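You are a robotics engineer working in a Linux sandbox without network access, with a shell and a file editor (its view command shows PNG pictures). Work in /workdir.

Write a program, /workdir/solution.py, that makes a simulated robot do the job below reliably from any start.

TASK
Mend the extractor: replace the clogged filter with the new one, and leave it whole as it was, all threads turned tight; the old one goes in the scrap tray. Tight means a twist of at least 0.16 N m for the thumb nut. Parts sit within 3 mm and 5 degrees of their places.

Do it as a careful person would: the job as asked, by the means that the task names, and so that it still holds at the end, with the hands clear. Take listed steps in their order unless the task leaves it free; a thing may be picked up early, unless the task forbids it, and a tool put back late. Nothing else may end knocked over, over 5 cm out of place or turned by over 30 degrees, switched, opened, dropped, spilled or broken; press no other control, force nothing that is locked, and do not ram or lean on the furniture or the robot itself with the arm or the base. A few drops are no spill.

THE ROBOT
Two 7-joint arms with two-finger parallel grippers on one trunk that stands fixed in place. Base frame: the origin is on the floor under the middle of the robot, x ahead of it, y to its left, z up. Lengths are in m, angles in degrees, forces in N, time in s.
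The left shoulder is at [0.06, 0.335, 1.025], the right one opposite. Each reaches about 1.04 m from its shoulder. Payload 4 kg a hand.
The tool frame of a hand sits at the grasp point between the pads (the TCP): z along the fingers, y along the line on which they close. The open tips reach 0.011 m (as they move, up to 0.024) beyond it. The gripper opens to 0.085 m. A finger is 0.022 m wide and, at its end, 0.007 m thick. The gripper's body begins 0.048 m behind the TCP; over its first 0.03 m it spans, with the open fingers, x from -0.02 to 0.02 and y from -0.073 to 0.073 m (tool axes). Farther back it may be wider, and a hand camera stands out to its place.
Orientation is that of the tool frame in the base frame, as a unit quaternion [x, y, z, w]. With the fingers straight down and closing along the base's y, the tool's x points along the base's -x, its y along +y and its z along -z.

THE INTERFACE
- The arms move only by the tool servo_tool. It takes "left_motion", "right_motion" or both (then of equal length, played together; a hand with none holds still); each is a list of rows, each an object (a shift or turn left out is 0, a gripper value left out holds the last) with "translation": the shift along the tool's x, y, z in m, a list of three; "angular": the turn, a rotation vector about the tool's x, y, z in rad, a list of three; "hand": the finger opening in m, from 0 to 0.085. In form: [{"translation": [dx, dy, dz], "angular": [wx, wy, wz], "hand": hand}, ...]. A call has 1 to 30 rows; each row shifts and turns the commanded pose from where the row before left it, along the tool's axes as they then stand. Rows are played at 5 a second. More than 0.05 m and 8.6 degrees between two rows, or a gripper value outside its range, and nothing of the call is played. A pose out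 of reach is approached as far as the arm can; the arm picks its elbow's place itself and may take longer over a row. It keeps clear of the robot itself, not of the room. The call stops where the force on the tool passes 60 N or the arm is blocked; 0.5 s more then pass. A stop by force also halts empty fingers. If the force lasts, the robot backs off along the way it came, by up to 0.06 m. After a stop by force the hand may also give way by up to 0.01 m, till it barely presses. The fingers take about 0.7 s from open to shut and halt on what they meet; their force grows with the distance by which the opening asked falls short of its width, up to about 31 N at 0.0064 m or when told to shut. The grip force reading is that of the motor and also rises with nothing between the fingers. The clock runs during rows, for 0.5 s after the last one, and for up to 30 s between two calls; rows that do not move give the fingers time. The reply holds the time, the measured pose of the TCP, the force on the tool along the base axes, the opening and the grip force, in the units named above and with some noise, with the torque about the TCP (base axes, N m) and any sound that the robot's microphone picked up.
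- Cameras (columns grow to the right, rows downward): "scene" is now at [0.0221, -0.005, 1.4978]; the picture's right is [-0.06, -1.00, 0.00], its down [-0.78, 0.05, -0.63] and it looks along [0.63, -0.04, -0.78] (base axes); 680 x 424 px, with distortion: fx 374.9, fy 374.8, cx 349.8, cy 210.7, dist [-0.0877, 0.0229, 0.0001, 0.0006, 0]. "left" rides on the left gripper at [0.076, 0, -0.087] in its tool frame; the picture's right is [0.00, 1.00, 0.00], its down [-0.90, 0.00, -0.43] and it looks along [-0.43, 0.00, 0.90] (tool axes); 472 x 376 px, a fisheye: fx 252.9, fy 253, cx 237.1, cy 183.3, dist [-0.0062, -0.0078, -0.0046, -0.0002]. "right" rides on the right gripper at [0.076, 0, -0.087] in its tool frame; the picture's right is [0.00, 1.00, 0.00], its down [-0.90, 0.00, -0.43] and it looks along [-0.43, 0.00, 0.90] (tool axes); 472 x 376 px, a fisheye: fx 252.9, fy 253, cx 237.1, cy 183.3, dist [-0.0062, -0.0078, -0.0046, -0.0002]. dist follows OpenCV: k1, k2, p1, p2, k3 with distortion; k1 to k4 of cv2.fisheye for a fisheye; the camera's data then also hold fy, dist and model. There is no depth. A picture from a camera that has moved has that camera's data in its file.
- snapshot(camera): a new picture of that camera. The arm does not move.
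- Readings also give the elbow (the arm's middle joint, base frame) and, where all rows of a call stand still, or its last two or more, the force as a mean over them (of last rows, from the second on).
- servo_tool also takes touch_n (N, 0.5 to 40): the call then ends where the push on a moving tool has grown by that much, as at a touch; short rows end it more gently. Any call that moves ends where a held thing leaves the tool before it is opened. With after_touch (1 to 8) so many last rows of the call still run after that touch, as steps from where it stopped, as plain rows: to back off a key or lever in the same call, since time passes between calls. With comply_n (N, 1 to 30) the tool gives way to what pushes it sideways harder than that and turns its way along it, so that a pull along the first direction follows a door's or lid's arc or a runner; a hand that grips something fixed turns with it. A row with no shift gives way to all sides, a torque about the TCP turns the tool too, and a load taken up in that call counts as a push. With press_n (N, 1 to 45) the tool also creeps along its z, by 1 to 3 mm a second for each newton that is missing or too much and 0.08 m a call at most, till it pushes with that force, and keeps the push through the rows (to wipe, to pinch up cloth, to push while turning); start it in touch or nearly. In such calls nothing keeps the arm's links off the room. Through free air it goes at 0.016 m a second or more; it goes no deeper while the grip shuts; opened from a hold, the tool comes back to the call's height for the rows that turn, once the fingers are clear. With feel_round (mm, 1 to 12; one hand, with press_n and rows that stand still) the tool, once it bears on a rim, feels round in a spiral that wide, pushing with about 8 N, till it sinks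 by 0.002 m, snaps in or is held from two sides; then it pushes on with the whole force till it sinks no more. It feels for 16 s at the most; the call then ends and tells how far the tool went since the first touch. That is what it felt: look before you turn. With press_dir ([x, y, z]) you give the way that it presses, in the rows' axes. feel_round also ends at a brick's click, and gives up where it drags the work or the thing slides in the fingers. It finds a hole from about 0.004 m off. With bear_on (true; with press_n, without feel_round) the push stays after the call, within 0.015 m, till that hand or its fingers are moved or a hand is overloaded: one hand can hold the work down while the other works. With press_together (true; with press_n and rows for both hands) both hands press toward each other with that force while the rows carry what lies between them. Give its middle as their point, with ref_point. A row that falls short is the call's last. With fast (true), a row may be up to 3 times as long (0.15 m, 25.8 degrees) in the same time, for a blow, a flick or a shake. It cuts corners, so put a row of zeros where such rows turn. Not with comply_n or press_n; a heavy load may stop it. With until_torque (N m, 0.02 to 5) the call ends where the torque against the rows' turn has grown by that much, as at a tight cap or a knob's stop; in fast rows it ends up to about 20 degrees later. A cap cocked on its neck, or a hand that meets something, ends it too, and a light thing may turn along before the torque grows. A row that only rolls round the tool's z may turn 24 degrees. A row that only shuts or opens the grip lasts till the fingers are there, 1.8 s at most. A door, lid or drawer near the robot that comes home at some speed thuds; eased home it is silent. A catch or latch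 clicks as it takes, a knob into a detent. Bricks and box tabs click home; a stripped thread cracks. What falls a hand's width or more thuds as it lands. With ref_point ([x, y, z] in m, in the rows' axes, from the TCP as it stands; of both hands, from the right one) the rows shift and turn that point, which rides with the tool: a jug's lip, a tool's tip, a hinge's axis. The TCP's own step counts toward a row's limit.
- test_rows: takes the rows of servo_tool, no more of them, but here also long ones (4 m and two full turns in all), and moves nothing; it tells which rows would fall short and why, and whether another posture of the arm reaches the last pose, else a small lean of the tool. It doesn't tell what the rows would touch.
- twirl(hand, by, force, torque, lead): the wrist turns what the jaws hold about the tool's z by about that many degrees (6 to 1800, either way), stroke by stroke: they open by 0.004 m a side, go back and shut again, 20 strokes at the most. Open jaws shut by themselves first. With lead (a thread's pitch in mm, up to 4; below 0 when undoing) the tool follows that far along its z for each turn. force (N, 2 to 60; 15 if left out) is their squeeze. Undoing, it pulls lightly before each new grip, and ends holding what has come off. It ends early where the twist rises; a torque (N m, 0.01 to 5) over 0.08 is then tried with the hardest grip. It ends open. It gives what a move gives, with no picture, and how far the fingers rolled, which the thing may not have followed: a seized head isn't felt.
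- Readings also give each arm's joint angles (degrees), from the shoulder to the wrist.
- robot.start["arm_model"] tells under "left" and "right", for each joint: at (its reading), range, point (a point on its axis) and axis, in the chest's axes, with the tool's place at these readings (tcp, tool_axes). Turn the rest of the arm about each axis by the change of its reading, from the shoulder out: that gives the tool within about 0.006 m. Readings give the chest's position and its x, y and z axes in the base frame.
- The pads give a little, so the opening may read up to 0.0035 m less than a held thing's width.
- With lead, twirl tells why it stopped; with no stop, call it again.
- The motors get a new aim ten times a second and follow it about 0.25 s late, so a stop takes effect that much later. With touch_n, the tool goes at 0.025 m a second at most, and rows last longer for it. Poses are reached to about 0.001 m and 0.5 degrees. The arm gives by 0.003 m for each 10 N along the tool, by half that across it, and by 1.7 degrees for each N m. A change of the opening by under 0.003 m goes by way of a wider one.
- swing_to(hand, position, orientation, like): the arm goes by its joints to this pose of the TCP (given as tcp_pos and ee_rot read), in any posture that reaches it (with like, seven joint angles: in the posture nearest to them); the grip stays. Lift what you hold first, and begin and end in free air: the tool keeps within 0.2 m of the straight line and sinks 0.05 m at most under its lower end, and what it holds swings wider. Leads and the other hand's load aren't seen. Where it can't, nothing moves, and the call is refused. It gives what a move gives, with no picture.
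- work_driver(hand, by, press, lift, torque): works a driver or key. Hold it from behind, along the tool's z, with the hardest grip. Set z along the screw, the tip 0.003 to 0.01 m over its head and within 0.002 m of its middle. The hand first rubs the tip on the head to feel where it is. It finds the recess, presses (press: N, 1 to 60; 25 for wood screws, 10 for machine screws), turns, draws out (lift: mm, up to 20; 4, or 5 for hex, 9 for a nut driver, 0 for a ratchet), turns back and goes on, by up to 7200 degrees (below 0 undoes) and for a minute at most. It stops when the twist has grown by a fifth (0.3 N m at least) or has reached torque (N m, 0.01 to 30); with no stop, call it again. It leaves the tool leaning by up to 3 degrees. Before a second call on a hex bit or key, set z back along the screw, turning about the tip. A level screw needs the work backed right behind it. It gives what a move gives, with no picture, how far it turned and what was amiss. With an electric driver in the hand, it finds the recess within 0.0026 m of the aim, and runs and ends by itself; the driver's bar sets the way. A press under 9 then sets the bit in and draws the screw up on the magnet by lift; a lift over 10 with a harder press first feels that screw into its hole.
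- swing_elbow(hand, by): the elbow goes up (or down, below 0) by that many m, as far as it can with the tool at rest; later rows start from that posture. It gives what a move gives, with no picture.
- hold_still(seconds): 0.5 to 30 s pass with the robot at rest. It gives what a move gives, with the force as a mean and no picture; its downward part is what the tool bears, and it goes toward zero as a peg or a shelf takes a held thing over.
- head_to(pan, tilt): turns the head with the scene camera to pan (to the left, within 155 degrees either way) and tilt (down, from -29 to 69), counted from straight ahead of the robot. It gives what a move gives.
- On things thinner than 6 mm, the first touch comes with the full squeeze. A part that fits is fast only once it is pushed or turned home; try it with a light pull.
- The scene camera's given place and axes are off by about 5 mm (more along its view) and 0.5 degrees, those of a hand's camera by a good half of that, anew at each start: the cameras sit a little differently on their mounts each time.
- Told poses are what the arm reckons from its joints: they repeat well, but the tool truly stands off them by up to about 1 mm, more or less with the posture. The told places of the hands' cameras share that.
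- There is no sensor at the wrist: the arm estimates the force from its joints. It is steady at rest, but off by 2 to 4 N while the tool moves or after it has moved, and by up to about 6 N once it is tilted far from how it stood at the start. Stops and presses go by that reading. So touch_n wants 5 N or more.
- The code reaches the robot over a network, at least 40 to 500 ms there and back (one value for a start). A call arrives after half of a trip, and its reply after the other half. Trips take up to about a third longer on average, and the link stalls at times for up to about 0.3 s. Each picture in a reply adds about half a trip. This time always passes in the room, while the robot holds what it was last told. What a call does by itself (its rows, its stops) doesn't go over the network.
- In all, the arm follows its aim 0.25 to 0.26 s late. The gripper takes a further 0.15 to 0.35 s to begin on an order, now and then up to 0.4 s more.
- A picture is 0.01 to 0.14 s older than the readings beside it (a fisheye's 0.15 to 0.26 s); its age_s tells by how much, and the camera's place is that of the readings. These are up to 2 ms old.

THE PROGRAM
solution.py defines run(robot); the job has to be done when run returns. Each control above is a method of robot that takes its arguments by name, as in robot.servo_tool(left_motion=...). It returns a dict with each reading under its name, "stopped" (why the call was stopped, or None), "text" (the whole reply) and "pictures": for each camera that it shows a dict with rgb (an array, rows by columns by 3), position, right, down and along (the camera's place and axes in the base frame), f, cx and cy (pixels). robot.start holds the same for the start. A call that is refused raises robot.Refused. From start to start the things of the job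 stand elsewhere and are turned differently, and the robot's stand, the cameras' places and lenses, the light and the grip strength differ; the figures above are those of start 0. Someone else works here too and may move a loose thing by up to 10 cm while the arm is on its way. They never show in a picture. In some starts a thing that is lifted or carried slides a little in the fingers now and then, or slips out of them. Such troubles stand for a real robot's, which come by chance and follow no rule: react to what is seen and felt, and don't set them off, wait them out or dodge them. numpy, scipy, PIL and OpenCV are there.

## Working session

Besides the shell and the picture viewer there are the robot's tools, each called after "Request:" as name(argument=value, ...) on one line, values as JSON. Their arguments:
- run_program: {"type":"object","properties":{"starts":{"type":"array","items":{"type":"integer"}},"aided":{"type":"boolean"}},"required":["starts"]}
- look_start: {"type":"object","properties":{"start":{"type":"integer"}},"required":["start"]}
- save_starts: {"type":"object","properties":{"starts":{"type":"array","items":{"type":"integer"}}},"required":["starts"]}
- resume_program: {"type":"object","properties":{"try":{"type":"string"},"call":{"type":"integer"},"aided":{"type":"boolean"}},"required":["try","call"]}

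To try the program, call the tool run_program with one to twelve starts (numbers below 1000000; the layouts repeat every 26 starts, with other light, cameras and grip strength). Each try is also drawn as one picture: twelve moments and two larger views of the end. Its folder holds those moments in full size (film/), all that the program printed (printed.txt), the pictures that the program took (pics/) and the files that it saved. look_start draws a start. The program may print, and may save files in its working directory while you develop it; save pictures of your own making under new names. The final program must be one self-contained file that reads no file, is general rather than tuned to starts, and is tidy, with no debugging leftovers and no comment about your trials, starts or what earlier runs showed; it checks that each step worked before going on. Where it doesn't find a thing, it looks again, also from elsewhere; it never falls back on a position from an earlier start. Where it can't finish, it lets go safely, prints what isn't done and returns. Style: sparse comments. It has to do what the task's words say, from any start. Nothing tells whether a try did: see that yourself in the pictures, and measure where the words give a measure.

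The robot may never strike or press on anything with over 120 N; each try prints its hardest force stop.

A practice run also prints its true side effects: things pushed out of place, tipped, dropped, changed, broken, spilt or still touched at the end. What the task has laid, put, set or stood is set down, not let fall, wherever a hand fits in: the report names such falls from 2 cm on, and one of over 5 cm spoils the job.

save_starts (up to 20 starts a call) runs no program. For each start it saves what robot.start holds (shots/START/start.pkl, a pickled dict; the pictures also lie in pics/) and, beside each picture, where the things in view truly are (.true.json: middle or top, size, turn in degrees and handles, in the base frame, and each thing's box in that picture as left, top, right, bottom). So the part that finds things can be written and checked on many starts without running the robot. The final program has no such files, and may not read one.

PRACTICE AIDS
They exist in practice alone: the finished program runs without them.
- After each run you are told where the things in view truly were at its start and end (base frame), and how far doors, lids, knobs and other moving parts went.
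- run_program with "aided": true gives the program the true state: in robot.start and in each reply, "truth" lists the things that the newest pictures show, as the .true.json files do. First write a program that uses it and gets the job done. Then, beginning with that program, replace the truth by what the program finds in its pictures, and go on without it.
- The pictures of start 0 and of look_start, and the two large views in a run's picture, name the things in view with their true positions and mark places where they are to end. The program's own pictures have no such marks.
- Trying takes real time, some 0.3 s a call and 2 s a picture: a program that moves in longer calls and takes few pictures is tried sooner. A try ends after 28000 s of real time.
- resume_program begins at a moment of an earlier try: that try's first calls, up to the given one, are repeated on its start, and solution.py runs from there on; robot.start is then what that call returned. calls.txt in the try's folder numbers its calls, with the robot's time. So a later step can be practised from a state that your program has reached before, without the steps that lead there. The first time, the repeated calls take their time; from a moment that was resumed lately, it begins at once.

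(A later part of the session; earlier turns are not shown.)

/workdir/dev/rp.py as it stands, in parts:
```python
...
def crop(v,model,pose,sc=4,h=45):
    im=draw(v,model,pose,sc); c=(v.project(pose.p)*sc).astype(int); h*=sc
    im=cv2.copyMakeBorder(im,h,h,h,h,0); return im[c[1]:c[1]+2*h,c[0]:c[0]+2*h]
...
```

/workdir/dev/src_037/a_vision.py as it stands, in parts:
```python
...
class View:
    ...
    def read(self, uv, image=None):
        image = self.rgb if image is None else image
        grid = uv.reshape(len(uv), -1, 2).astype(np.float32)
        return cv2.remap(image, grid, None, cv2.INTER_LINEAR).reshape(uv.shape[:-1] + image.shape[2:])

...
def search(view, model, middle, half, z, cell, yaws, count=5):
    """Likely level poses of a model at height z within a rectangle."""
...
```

View /workdir/dev/m.png

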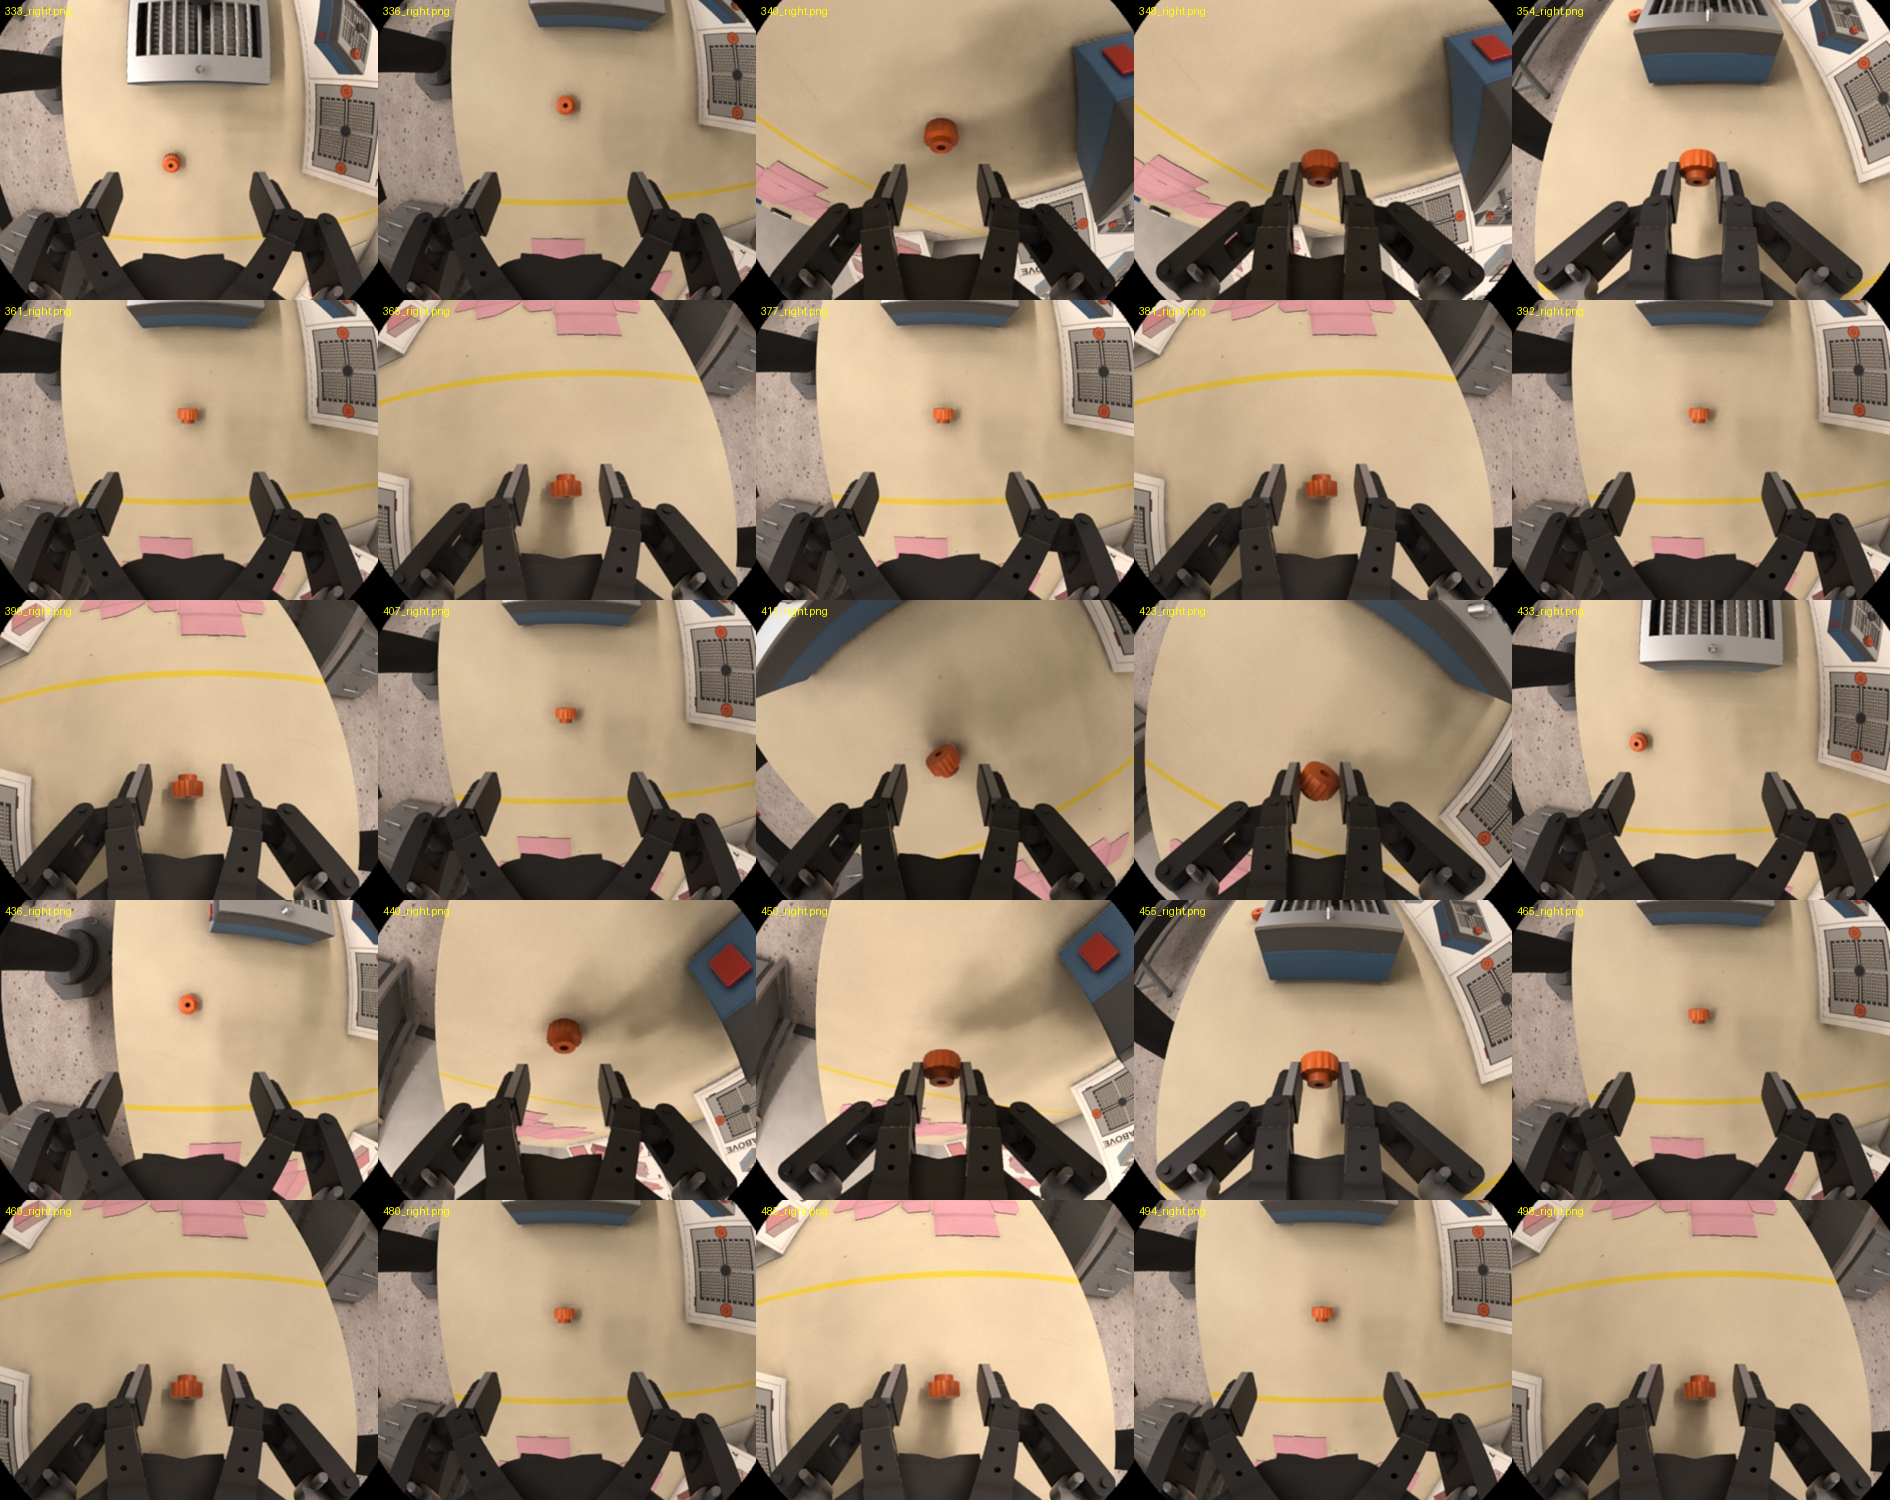

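```bash
cd /workdir && cat dev/z_torque3.py; for r in 034_start312 035_start313 035_start314; do echo == $r; cat runs/$r/printed.txt | cut -c1-220 | head -40; done
```

```text
def run(robot):
    log = open('torque.txt', 'w')
    def w(*a): print(*a, file=log, flush=True)
    job = Job(robot); job.table = 0.74
    truth = [t for t in job.overview() and robot.snapshot(camera='scene')['truth'] if t['name'] == 'thumb nut']
    nuts = sorted((np.array(t['centre']) for t in truth), key=lambda c: -c[1])
    for k, c in enumerate(nuts):
        arm = job.nearest_arm(c); top = c + 0.009 * UP
        def yaw():
            T = [t for t in robot.snapshot(camera=arm.side)['truth'] if t['name'] == 'thumb nut']
            return int(wrap(-90 - min(T, key=lambda t: flat(t['centre'] - c))['yaw']))
        def do(rows, **kw):
            rep = robot.servo_tool(**{arm.side + '_motion': rows}, **kw); arm.note(rep)
            if 'sound' in rep['text'] or 'crack' in rep['text']: w('   TEXT', [l for l in rep['text'].split('\n') if 'sound' in l or 'crack' in l])
            return rep
        def tz(rep): return rep[arm.side + '_torque'][2]
        def turn_to(y):
            arm.grip(NUT_OPEN)
            if abs(arm.yaw - y) > 5: arm.play(roll(arm.yaw - y) + [STILL])
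            arm.settle(Pose(top - 0.013 * UP, down(y)), 0.0008)
        y = arm.middle_yaw + 60
        job.travel(arm, Pose(top + 0.008 * UP, down(y)), NUT_OPEN)
        arm.settle(Pose(top + 0.004 * UP, down(y)), 0.001)
        arm.feel_down(top[2] - 0.013, 7); turn_to(y)
        rep = do([SHUT] + roll(-50) + [STILL]); w(arm.side, np.round(c, 3), 'grip', rep[arm.side + '_grip_force'], 'loosened', yaw())
        def twirl(**kw):
            rep = robot.twirl(hand=arm.side, lead=1.0, **kw); arm.note(rep)
            odd = [l for l in rep['text'].split('\n') if 'sound' in l or 'crack' in l]
            return '%d(r%s,%s%s)' % (yaw(), rep.get('fingers rolled'), 'T' if 'torque' in (rep['stopped'] or '') else rep['stopped'], odd or '')
        if k == 0:
            out = []
            for T in (0.16, 0.25, 0.16, 0.25, 0.32):
                do(roll(-20 - yaw()) + [STILL] * 2)
                rep = do(roll(2) * 30, until_torque=T); out.append('%.2f->%d%s' % (T, yaw(), '' if rep['stopped'] else '(no stop)'))
            w('  slow', *out)
            turn_to(y); w('  abuse', twirl(by=360, force=60, torque=3), 'dz', round(1000 * (arm.tip.p[2] - top[2] + 0.013), 1))
            turn_to(y); do([SHUT] + roll(-60) + [STILL]); w('  loose', yaw()); turn_to(y); w('  again', twirl(by=360, force=30, torque=0.25))
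        else:
            for j in range(3):
                if j: turn_to(y - 100); do([SHUT] + roll(-80 - 10 * j) + [STILL])
                turn_to(arm.middle_yaw + 140)
                do([SHUT] + roll(STROKE, PITCH * STROKE / 360), until_torque=TIGHT); turn_to(y)
                w('  0.25, 0.4:', twirl(by=360, force=30, torque=TIGHT), twirl(by=60, force=30, torque=0.4))
        arm.grip(NUT_OPEN)
        job.rise(arm)
== 034_start312
== 035_start313
== 035_start314
```

```bash
cd /workdir && cat > dev/t53.py <<'E'
import re,glob,sys
for f in sorted(glob.glob('runs/02[5-9]*/log.txt')):
    L=open(f).read().split('\n'); out=[]
    for i,l in enumerate(L):
        if re.search(r'#\d+ tighten',l):
            ys=[]
            for m in L[i+1:]:
                if re.search(r'#\d+ (nut_rise|!!)',m): break
                g=re.search(r'sight thumb nut \[.*?\] .*true yaw (\S+)',m)
                if g: ys.append(int(float(g.group(1))))
                if 'twirl' in m: ys.append('T')
            out.append(ys)
    print(f.split('/')[1],out)
E
python dev/t53.py; cat runs/034_start312/torque.txt runs/035_start313/torque.txt;  sed -n '/ tighten /,$p' runs/027_start100/log.txt | cut -c1-260 | sed -n 1,60p
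```

```text
025_start12 []
025_start19 []
025_start22 []
025_start3 []
025_start7 []
026_start12 []
026_start19 []
026_start3 []
026_start7 []
027_start100 [[-16, -16, -136, 104, -49, 'T'], [-15, -15, -135, 104, -35, 'T']]
027_start101 [[-165, -165, 75, -45], [167, 167], [163, 163, 163, 'T'], [-2, -2, -122, 118, -26, 'T']]
027_start102 [[-16, -16, -136, 104, -54, 'T'], [-15, -15, -135, 105, -49, 'T']]
027_start103 [[-17, -17, -137, 103, -45, 'T'], [165, 165, 45, -75, 137, 'T']]
027_start104 []
027_start105 [[-15, -15, -135, 105, -38, 'T'], [-19, -19, -138, 103, -37, 'T']]
027_start106 [[-16, -16, -135, 105, -44, 'T'], [-106, -106, 134, 14, -128, 'T']]
027_start107 [[-13, -13, -134, 106, -29, 'T'], [1, 1, -118, 122, -9, 'T']]
027_start108 [[-17, -17, -137, 103, -49, 'T'], [-107, -107, 132, 11, -131, 'T']]
027_start109 [[-15, -15, -135, 105, -51, 'T'], [-15, -15, -135, 105, -46, 'T']]
027_start110 [[-15, -15, -135, 104, -52, 'T'], [-15, -15, -135, 105, -36, 'T']]
027_start111 [[-16, -16, -135, 106, -46, 'T'], [31, 31, -89, 153, 8, 'T']]
029_start101 [[165, 165, 45, -75, 137, 'T'], [-14, -14, -135, 105, -45, 'T']]
029_start104 [[-24, -24, 84, 'T', 83, -38, -69, 'T'], [-11, -11, -132, 107, -33, 'T']]
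left [0.648 0.118 0.831] grip 33.8 loosened -50
  curve -44:0.08(-0.02) -38:-0.01 -32:-0.03 -26:0.00(-0.02) -20:-0.04 -14:-0.04 -8:0.13(0.12) -2:0.14 4:0.06 10:0.15(0.06) 16:0.11 21:0.06 21:-0.11(0.16)
  loose, stroke, twirl, 3 x snug -36 29 29 30 30 30
right [ 0.648 -0.028  0.831] grip 33.3 loosened -50
  twirl 0.16->30(r67.0,T) 0.25->27(r12.0,T) 0.32->31(r1.0,T) 0.40->37(r17.0,T)
  loose, stroke, twirl, 3 x snug -24 32 26 28 29 29
left [0.648 0.118 0.831] grip 29.1 loosened -50
  slow 0.16->10 0.25->13 0.16->10 0.25->16 0.32->24(no stop)
  abuse 39(r360.0,None) dz -0.6
  loose -13
  again 20(r21.0,T)
right [ 0.648 -0.028  0.831] grip 28.6 loosened -50
  0.25, 0.4: 37(r1.0,T) 37(r22.0,T)
  0.25, 0.4: 28(r1.0,T) 36(r2.0,T)
  0.25, 0.4: 24(r1.0,T) 35(r2.0,T)
 616.7 #275 tighten right thumb nut
 616.7 #275 locate right guard
 618.2 #276     servo r 4  [697.1, -26.7, 873.2] q3,7 -39.1 58.8 f [1.3, -0.1, -0.7] tz -0.05 gap 0.0384 0.0  
 620.0 #277     servo r 3  [694.3, 29.3, 877.1] q3,7 -36.7 57.6 f [0.0, -0.6, -1.1] tz 0.14 gap 0.0848 0.0  
 620.9 #279   sight guard [697.8, 44.7, 823.2] y89.9 t0.1 ['0.85/0.89'] others ['0.57', '0.57'] 22 ERR [-0.2, -0.3, 1.2] true yaw -90.0 tilt 0
 624.0 #280     servo r 3  [698.0, -28.5, 878.0] q3,7 -31.5 60.9 f [1.5, 0.8, -1.6] tz 0.1 gap 0.038 0.0  
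 626.1 #281     servo r 4 {'touch_n': 12} [697.6, -28.7, 852.3] q3,7 -31.3 59.3 f [1.1, 2.3, -1.9] tz -0.07 gap 0.038 0.0  
 627.1 #283   sight thumb nut [697.5, -28.0, 847.1] y-0.0 t0.0 ['0.90/1.00'] others ['0.24', '0.23'] 9 ERR [-0.5, -0.0, 1.1] true yaw -16.0 tilt 0
 630.0 #284     servo r 9 {'touch_n': 7} [697.4, -28.6, 833.9] q3,7 -31.2 58.4 f [0.4, 1.1, -2.1] tz -0.02 gap 0.038 0.1  
 632.3 #285     servo r 5  [698.1, -28.1, 833.9] q3,7 -40.0 136.9 f [2.4, 0.5, -0.2] tz 0.04 gap 0.038 0.1  
 633.3 #287   sight thumb nut [697.4, -28.4, 847.1] y-0.0 t0.0 ['0.84/1.00'] others ['0.23', '0.23'] 9 ERR [-0.6, -0.4, 1.1] true yaw -16.0 tilt 0
 635.0 #288     servo r 3  [697.1, -28.1, 834.0] q3,7 -40.0 136.6 f [0.8, -0.1, -0.1] tz -0.03 gap 0.038 0.1  
 641.9 #289     servo r 13 {'until_torque': 0.25} [697.4, -28.7, 833.4] q3,7 42.3 -126.1 f [2.4, 1.4, 0.9] tz 0.04 gap 0.0256 28.9  
 643.3 #290     servo r 1  [697.0, -28.5, 833.0] q3,7 42.3 -126.0 f [1.1, -1.0, -2.0] tz -0.03 gap 0.0376 0.0  
 649.0 #291     servo r 13  [697.3, -28.2, 832.9] q3,7 -30.0 138.2 f [0.3, -1.4, -1.6] tz 0.06 gap 0.0376 0.0  
 655.2 #292     servo r 13 {'until_torque': 0.25} [697.4, -28.6, 832.3] q3,7 44.9 -125.6 f [4.1, 0.3, 0.7] tz -0.01 gap 0.0252 28.6  
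 656.5 #293     servo r 1  [696.6, -28.3, 831.3] q3,7 44.9 -125.4 f [1.7, -1.0, -1.8] tz 0.0 gap 0.0384 0.0  
 662.2 #294     servo r 13  [697.1, -28.4, 831.1] q3,7 -39.9 136.3 f [1.2, 1.0, -2.0] tz -0.1 gap 0.0384 0.0  
 668.4 #295     servo r 13 {'until_torque': 0.25} [697.2, -28.8, 831.0] q3,7 31.1 -128.4 f [2.2, -0.6, 0.2] tz 0.0 gap 0.026 28.7  
 669.8 #296     servo r 1  [697.0, -28.5, 829.8] q3,7 30.9 -128.3 f [1.2, 0.2, -1.3] tz -0.07 gap 0.038 0.1  
 675.5 #297     servo r 13  [697.0, -28.2, 830.9] q3,7 -38.9 136.3 f [0.6, 0.3, -2.2] tz -0.08 gap 0.038 0.1  
 676.5 #299   sight thumb nut [697.2, -28.2, 844.9] y-0.0 t0.0 ['0.83/1.00'] others ['0.25', '0.19'] 9 ERR [-0.8, -0.2, 0.9] true yaw -136.0 tilt 0
 683.0 #300     servo r 13 {'until_torque': 0.25} [697.3, -29.0, 830.0] q3,7 35.7 -127.1 f [0.6, -0.1, 2.9] tz -0.03 gap 0.0256 28.7  
 684.3 #301     servo r 1  [697.4, -27.9, 829.0] q3,7 35.6 -127.2 f [0.6, 0.6, -2.4] tz 0.02 gap 0.0376 0.1  
 690.0 #302     servo r 13  [696.9, -28.7, 828.7] q3,7 -43.0 135.8 f [0.8, -1.5, -1.0] tz -0.04 gap 0.0376 0.2  
 691.4 #303     servo r 3  [697.1, -28.3, 831.6] q3,7 -42.6 136.1 f [0.9, 0.6, -1.4] tz 0.02 gap 0.0376 0.0  
 698.3 #304     servo r 13 {'until_torque': 0.25} [697.4, -28.9, 831.1] q3,7 35.5 -127.7 f [-0.6, -0.5, 1.5] tz 0.03 gap 0.0252 28.8  
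 699.6 #305     servo r 1  [697.6, -27.9, 830.7] q3,7 35.5 -127.5 f [1.3, 0.4, -0.4] tz 0.07 gap 0.0384 0.0  
 705.3 #306     servo r 13  [697.2, -28.0, 830.6] q3,7 -42.3 135.6 f [0.5, 0.5, -1.4] tz -0.16 gap 0.0384 0.2  
 711.5 #307     servo r 13 {'until_torque': 0.25} [697.3, -28.8, 829.9] q3,7 38.5 -126.9 f [3.2, -2.3, 1.1] tz -0.06 gap 0.026 29.3  
 713.0 #308     servo r 1  [697.1, -27.5, 828.7] q3,7 38.5 -127.1 f [1.3, 1.0, -2.5] tz 0.03 gap 0.038 0.0  
 718.8 #309     servo r 13  [697.3, -27.9, 829.0] q3,7 -32.6 137.4 f [0.7, 1.6, -2.0] tz -0.08 gap 0.038 0.1  
 719.7 #311   sight thumb nut [697.1, -28.1, 842.5] y-0.0 t0.0 ['0.85/1.00'] others ['0.22', '0.22'] 9 ERR [-0.9, -0.1, 1.5] true yaw 104.0 tilt 0
 726.4 #312     servo r 13 {'until_torque': 0.25} [697.6, -28.7, 828.5] q3,7 38.0 -127.1 f [-0.3, -2.6, -1.1] tz 0.12 gap 0.0256 28.8  
 727.9 #313     servo r 1  [697.3, -27.6, 828.2] q3,7 37.9 -126.9 f [1.9, 0.2, -1.9] tz 0.04 gap 0.0376 0.0  
 733.6 #314     servo r 13  [696.7, -27.8, 827.3] q3,7 -34.9 137.0 f [-1.2, 0.7, -0.8] tz 0.1 gap 0.0376 0.1  
 739.5 #315     servo r 13 {'until_torque': 0.25} [697.1, -28.0, 827.5] q3,7 17.4 -85.4 f [0.7, -0.2, -1.5] tz -0.29 gap 0.0252 29.1 stopped in row 12 (right hand): the torque grew by the amount asked 
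 740.6 #316     servo r 1  [697.1, -28.0, 827.6] q3,7 17.3 -84.8 f [0.3, 0.1, -2.3] tz 0.05 gap 0.0384 0.0  
 744.1 #317     servo r 8  [697.3, -28.6, 827.3] q3,7 -33.2 57.5 f [1.1, 1.7, -1.5] tz 0.12 gap 0.0384 0.1  
 745.1 #319   sight thumb nut [697.4, -27.9, 841.1] y-0.0 t0.0 ['0.85/1.00'] others ['0.26', '0.25'] 9 ERR [0.4, 0.1, 1.1] true yaw -49.0 tilt 0
 757.3 #320     twirl r 0 {'by': 360, 'force': 30, 'torque': 0.25, 'lead': 1.0} [697.5, -28.0, 827.5] q3,7 -32.4 55.6 f [2.0, 1.5, -1.6] tz -0.04 gap 0.0384 0.0 the twist at the wrist rose to the torque asked for [('fingers rolled', 2.0), ('strokes', 2)]
 758.3 #321     servo r 1  [697.5, -28.0, 827.6] q3,7 -32.4 55.6 f [1.4, 1.9, -2.0] tz -0.04 gap 0.0384 0.1  
 758.3 #321 nut_rise right thumb nut
 759.8 #322     servo r 4  [697.3, -28.2, 852.9] q3,7 -32.1 56.8 f [0.6, -0.6, -1.8] tz -0.05 gap 0.0384 0.0  
 761.3 #323     servo r 1  [697.4, -28.3, 853.0] q3,7 -32.1 56.8 f [1.0, -0.4, -1.6] tz -0.05 gap 0.0 21.3  
 763.7 #324     servo r 8 {'touch_n': 5} [697.0, -27.7, 839.7] q3,7 -32.1 56.1 f [1.3, 0.1, 2.8] tz 0.1 gap 0.0 20.5  
 765.0 #325     servo r 3  [697.2, -28.2, 874.2] q3,7 -31.5 58.3 f [1.3, 1.4, -2.5] tz -0.04 gap 0.0 21.5  
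 765.0 #325   -> nut_rise -0.001491486573817813
 765.0 #325 find_nut thumb nut
 765.0 #325 locate left thumb nut
 768.9 #326     servo r 15  [419.9, -399.6, 999.6] q3,7 -46.9 88.9 f [-0.7, 1.1, -1.6] tz -0.04 gap 0.0 21.1  
 771.9 #327     servo l 11  [582.8, 151.4, 875.9] q3,7 -7.6 78.6 f [-2.8, 2.4, -0.5] tz 0.14 gap 0.0853 0.0  
 772.8 #329   sight thumb nut [583.2, 119.0, 758.8] y-0.0 t0.0 ['0.91/1.00'] others ['0.86', '0.55'] 27 ERR [0.2, 0.0, 0.8] true yaw 29.0 tilt 0
 772.8 #329 pick left thumb nut
 775.7 #330     servo l 8  [583.5, 118.9, 876.6] q3,7 10.0 28.1 f [0.6, 2.5, -1.7] tz 0.03 gap 0.0472 0.0  
 781.1 #331     servo l 12 {'touch_n': 12} [583.3, 118.8, 766.4] q3,7 7.9 29.2 f [0.5, 1.2, 1.6] tz 0.02 gap 0.0472 0.2  
 782.0 #333   sight thumb nut [583.3, 119.1, 758.9] y-0.0 t0.0 ['0.80/1.00'] others ['0.73', '0.73'] 81 ERR [0.3, 0.1, 0.9] true yaw 29.0 tilt 0
 784.1 #334     servo l 2  [583.5, 118.8, 766.6] q3,7 7.9 29.2 f [0.8, 1.6, 1.1] tz -0.03 gap 0.0472 0.0  
 787.1 #335     servo l 11 {'touch_n': 7} [583.3, 119.4, 743.9] q3,7 7.6 29.5 f [-0.6, 0.8, 2.7] tz 0.07 gap 0.0472 0.0  
 789.1 #336     servo l 1  [583.4, 119.4, 744.1] q3,7 7.6 29.5 f [-0.4, 1.0, 2.7] tz 0.03 gap 0.0252 28.9  
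```

```bash
cd /workdir && ls dev/z_* && ls runs/038_start340/film && sed -n 325,345p runs/038_start340/calls.txt | tr '\n' ';' && for f in dev/z_nut*.py dev/z_far.py; do echo "== $f"; cat $f | head -70; done
```

```text
dev/z_drop.py
dev/z_drop2.py
dev/z_far.py
dev/z_torque.py
dev/z_torque2.py
dev/z_torque3.py
00_0s.png
01_25s.png
02_66s.png
03_109s.png
04_160s.png
05_230s.png
06_303s.png
07_426s.png
08_526s.png
09_649s.png
10_889s.png
11_939s.png
325 677.3 s servo_tool;326 678.4 s servo_tool;327 679.6 s servo_tool;328 680.7 s servo_tool;329 682.5 s servo_tool;330 684.5 s servo_tool;331 685.7 s swing_elbow;332 696.1 s swing_to;333 698.9 s servo_tool;334 699.7 s servo_tool;335 699.7 s snapshot;336 706.5 s servo_tool;337 711.1 s servo_tool;338 711.9 s servo_tool;339 711.9 s snapshot;340 713.3 s servo_tool;341 714.4 s servo_tool;342 715.6 s servo_tool;343 716.8 s servo_tool;344 718.1 s servo_tool;345 719.5 s servo_tool;== dev/z_nut*.py
== dev/z_far.py

def _far(robot):
    job = Job(robot); rng = np.random.default_rng(int(1e4 * sum(robot.start['left_tcp_pos'])))
    for aim, *step in job.steps():
        if aim.startswith('take off'): break
        job.persist(aim, *step)
    arm, new = job.right, job.new
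    for dist in (0.75, 0.785, 0.81):
        def push():
            job.locate(arm, new)
            new.grasps = lambda place: [(p, c) for p, c in Filter.grasps(new, place) if c > 20 and 150 < p.tilt < 152]
            try: job.pick(arm, new)
            finally: del new.grasps
            arm.reaches = lambda pts, m=0: np.abs(np.linalg.norm(pts[..., :2] - arm.shoulder[:2], axis=-1) - dist) < 0.006
            try: spots = list(job.free_spots(arm, new))
            finally: del arm.reaches
            spots = [s for s in spots if -0.45 < s[1] < -0.15] or spots
            out = spots[0] - arm.shoulder
            target = Pose(spots[0] + 0.012 * UP, rot('z', 90 + np.degrees(np.arctan2(out[1], out[0])) + rng.uniform(-12, 12)))
            print('far to', _ps(target))
            return job.set_down(arm, target, (0, 180))
        def fetch():
            job.locate(arm, new); job.pick(arm, new, job.filter_seat()); w = arm.width
            print('   fetched with', w, 'lean', 180 - arm.tip.tilt, 'held', _ps(arm.held))
            job.put_aside(arm)
            return w < 0.02
        if not job.persist('push', push) or not job.persist('fetch', fetch): break
    job.recover(); job.overview()
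def run(robot):
    try: _far(_Robot(robot))
    except Exception: _w(traceback.format_exc()); raisecat: 'dev/z_nut*.py': No such file or directory
```

View /workdir/runs/038_start340/film.png

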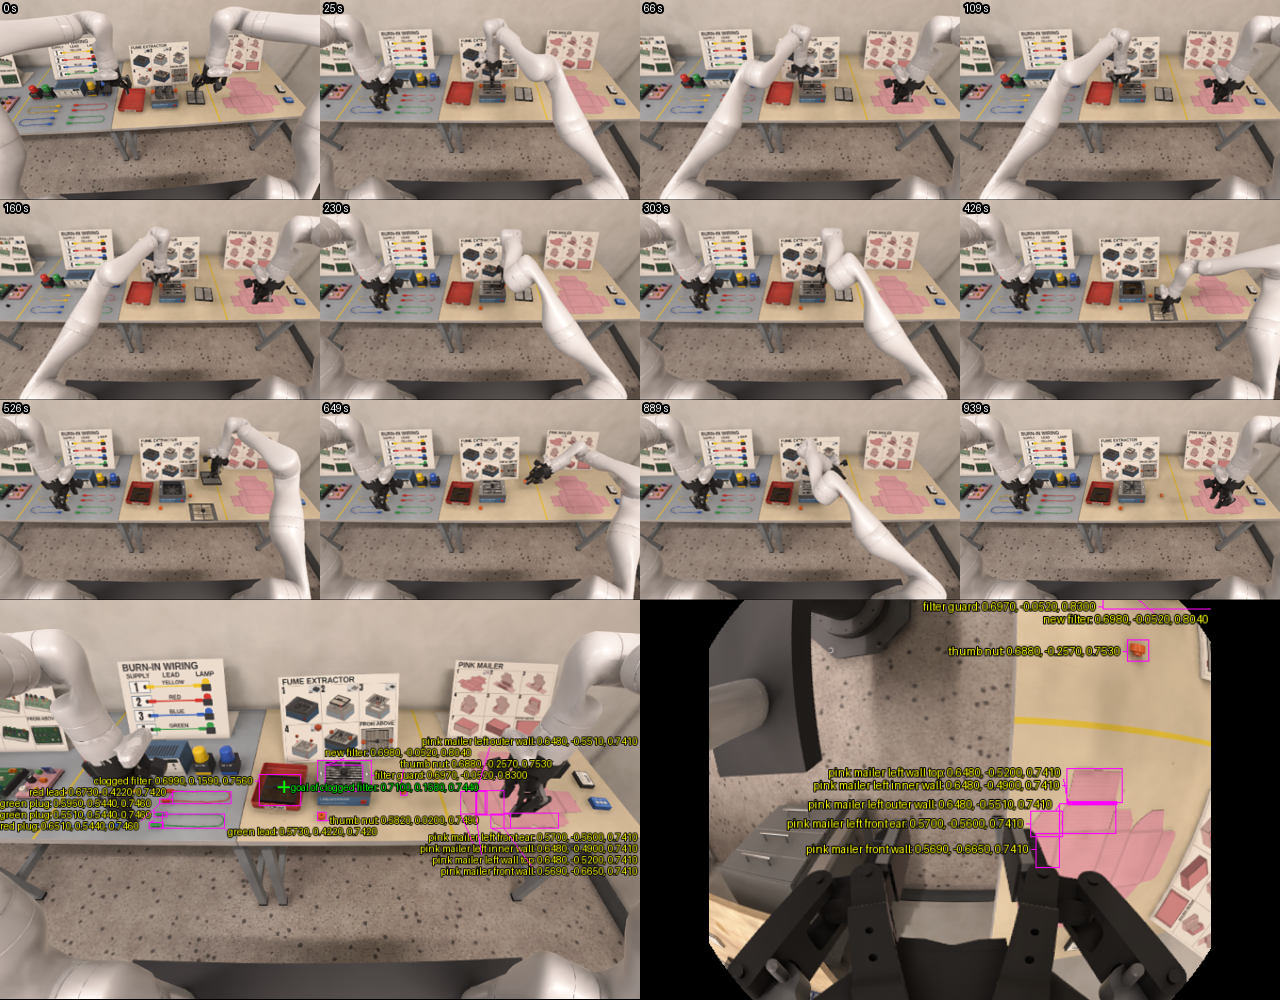

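```bash
cd /workdir && python3 -c "
from PIL import Image
a=Image.open('runs/038_start340/film/10_889s.png'); print(a.size)
w,h=a.size
a.crop((int(.35*w),int(.1*h),int(.75*w),int(.6*h))).resize((1000,800),Image.LANCZOS).save('dev/m.png')"; cat dev/z_drop2.py; cat dev/z_drop.py | head -60
```

```text
(640, 400)

_D = {'left': 0, 'rng': None, 'job': None}
_play0 = Arm.play
def _play(s, rows, **until):
    job, rng = _D['job'], _D['rng']
    if s.load and s.load not in job.nuts and _D['left'] > 0 and len(rows) > 3 and 'press_n' not in until:
        ends = [s.tip @ TIP.inv()]
        for row in rows: ends.append(ends[-1] @ Pose(row.get('translation', [0, 0, 0]), from_vec(row.get('angular', [0, 0, 0]))))
        near = [k for k, e in enumerate(ends) if 1 < k < len(rows) and (flat(e.p - job.housing.pose.p) < 0.11 or (s.load is job.old and flat(e.p - job.tray.pose.p) < 0.13))]
        if near and rng.random() < _D['p']:
            k = rng.choice(near); _D['left'] -= 1
            if _play0(s, rows[:k], **until): return True
            part, s.load = s.load, None
            part.pose, part.fell = s.tip @ s.held, True
            _play0(s, [{'hand': s.width + 0.012}] + [STILL] * 4)
            msg = '  DROP %s from %s at #%d' % (part.name, _mm(part.pose.p - job.housing.pose.p), _S['n']); print(msg); _w(msg)
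            raise Setback('dropped')
        _D['p'] += 0.12 * bool(near)
    return _play0(s, rows, **until)
Arm.play = _play
def _drops(robot):
    job = _D['job'] = Job(robot); _D['rng'] = np.random.default_rng(int(1e4 * sum(robot.start['left_tcp_pos'])) + SEED)
    for aim, *step in job.steps():
        if aim == 'take off the guard': break
        job.persist(aim, *step)
    def pull():
        job.locate(job.right, job.new)
        if job.on_bench(job.new): return True
        job.pick(job.right, job.new); job.put_aside(job.right); return False
    plan = [('guard off', job.take_guard_off, 1), ('old', job.scrap_old_filter, 2), ('new', job.fit_new_filter, 1)]
    plan += [('pull', pull, 0), ('new', job.fit_new_filter, 1)] * 3 + [('guard on', job.fit_guard, 2)]
    for aim, step, n in plan:
        _D['left'], _D['p'], t0 = n, 0.25, _S['t']
        ok = job.persist(aim, step)
        print('   ', ok, '%d s' % (_S['t'] - t0), flush=True)
        if not ok or _S["t"] > 1700: break
    _D['left'] = 0; job.recover(); job.overview()
SEED = 2
def run(robot):
    try: _drops(_Robot(robot))
    except Exception: _w(traceback.format_exc()); raise


def _drops(robot):
    job = Job(robot); rng = np.random.default_rng(int(1e4 * sum(robot.start['left_tcp_pos'])) + SEED)
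    steps = job.steps()
    for aim, *step in steps:
        job.persist(aim, *step)
        if aim.startswith('calibrate') and job.level_felt and sum(a.view is not None for a in job.arms) == 2: break
    job.nuts.sort(key=lambda nut: -nut.pose.p[1])
    nuts = list(job.nuts[::rng.choice([-1, 1])]); nut = nuts.pop()
    job.guard_spot = next(job.free_spots(job.right, job.guard), None)
    job.persist('off', job.take_nut_off, nut)
    for k in range(DROPS):
        arm = job.nearest_arm(job.stud(nut))
        try:
            job.pick(arm, nut)
            where = rng.choice(['wall', 'wall', 'guard', 'edge', 'tray'] if arm is job.left else ['wall', 'wall', 'guard', 'edge'])
            h = job.housing.pose.p
            xy = {'tray': job.tray.pose.p + rng.uniform(-0.06, 0.06, 3), 'wall': h + ([-0.095, arm.sign * rng.uniform(0, 0.07), 0] if arm is job.left else [rng.uniform(-0.06, 0.06), -0.112, 0]), 'guard': h + rng.uniform(-0.05, 0.05, 3), 'edge': job.stud(nut) + rng.uniform(-0.03, 0.03, 3)}[where]
            lean = rng.uniform(-15, 25); z = job.carry - 0.02 * (where in ('wall', 'tray'))
            job.travel(arm, arm.drawn_in(Pose([*xy[:2], z], down(arm.yaw, lean))))
        except Setback as e:
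            print('prep', e); job.recover(); job.persist('find', lambda: job.find_nut(nut) or True); continue
        nut.pose, nut.fell, arm.load = arm.tip @ arm.held, True, None
        at = nut.pose.p; arm.play([{'hand': 0.04}, STILL, STILL, STILL, STILL, STILL, STILL, STILL, STILL, STILL]); job.recover()
        job.overview(); other = job.nuts[nut is job.nuts[0]]
        T = [t for t in _S['truth'] if t['name'] == 'thumb nut' and flat(t['centre'] - other.pose.p) > 0.012]
        msg = 'DROP %d %s lean %d from %s -> %s' % (k, where, lean, _mm(at - h), [(_mm(t['centre'] - h), t.get('tilt')) for t in T])
        print(msg); _w(msg); t0 = _S['t']
        ok = False
        for _ in range(3):
            try: job.find_nut(nut); ok = True; break
            except (Setback, robot.Refused) as e: print('  trouble', e); job.recover()
        T = [t for t in _S['truth'] if t['name'] == 'thumb nut' and flat(t['centre'] - nut.pose.p) < 0.02]
        print('  ', ok, nut.on_stud, '%d s' % (_S['t'] - t0), [(_mm(t['centre'] - h), t.get('tilt')) for t in T], flush=True)
        if not ok and T: break
        if not ok or nut.on_stud or _S['t'] > 1500:
            if not nuts or _S['t'] > 1500: break
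            nut = nuts.pop(); job.persist('off', job.take_nut_off, nut)
    job.recover()
SEED, DROPS = 2, 6
def run(robot):
    try: _drops(_Robot(robot))
    except Exception: _w(traceback.format_exc()); raise
```

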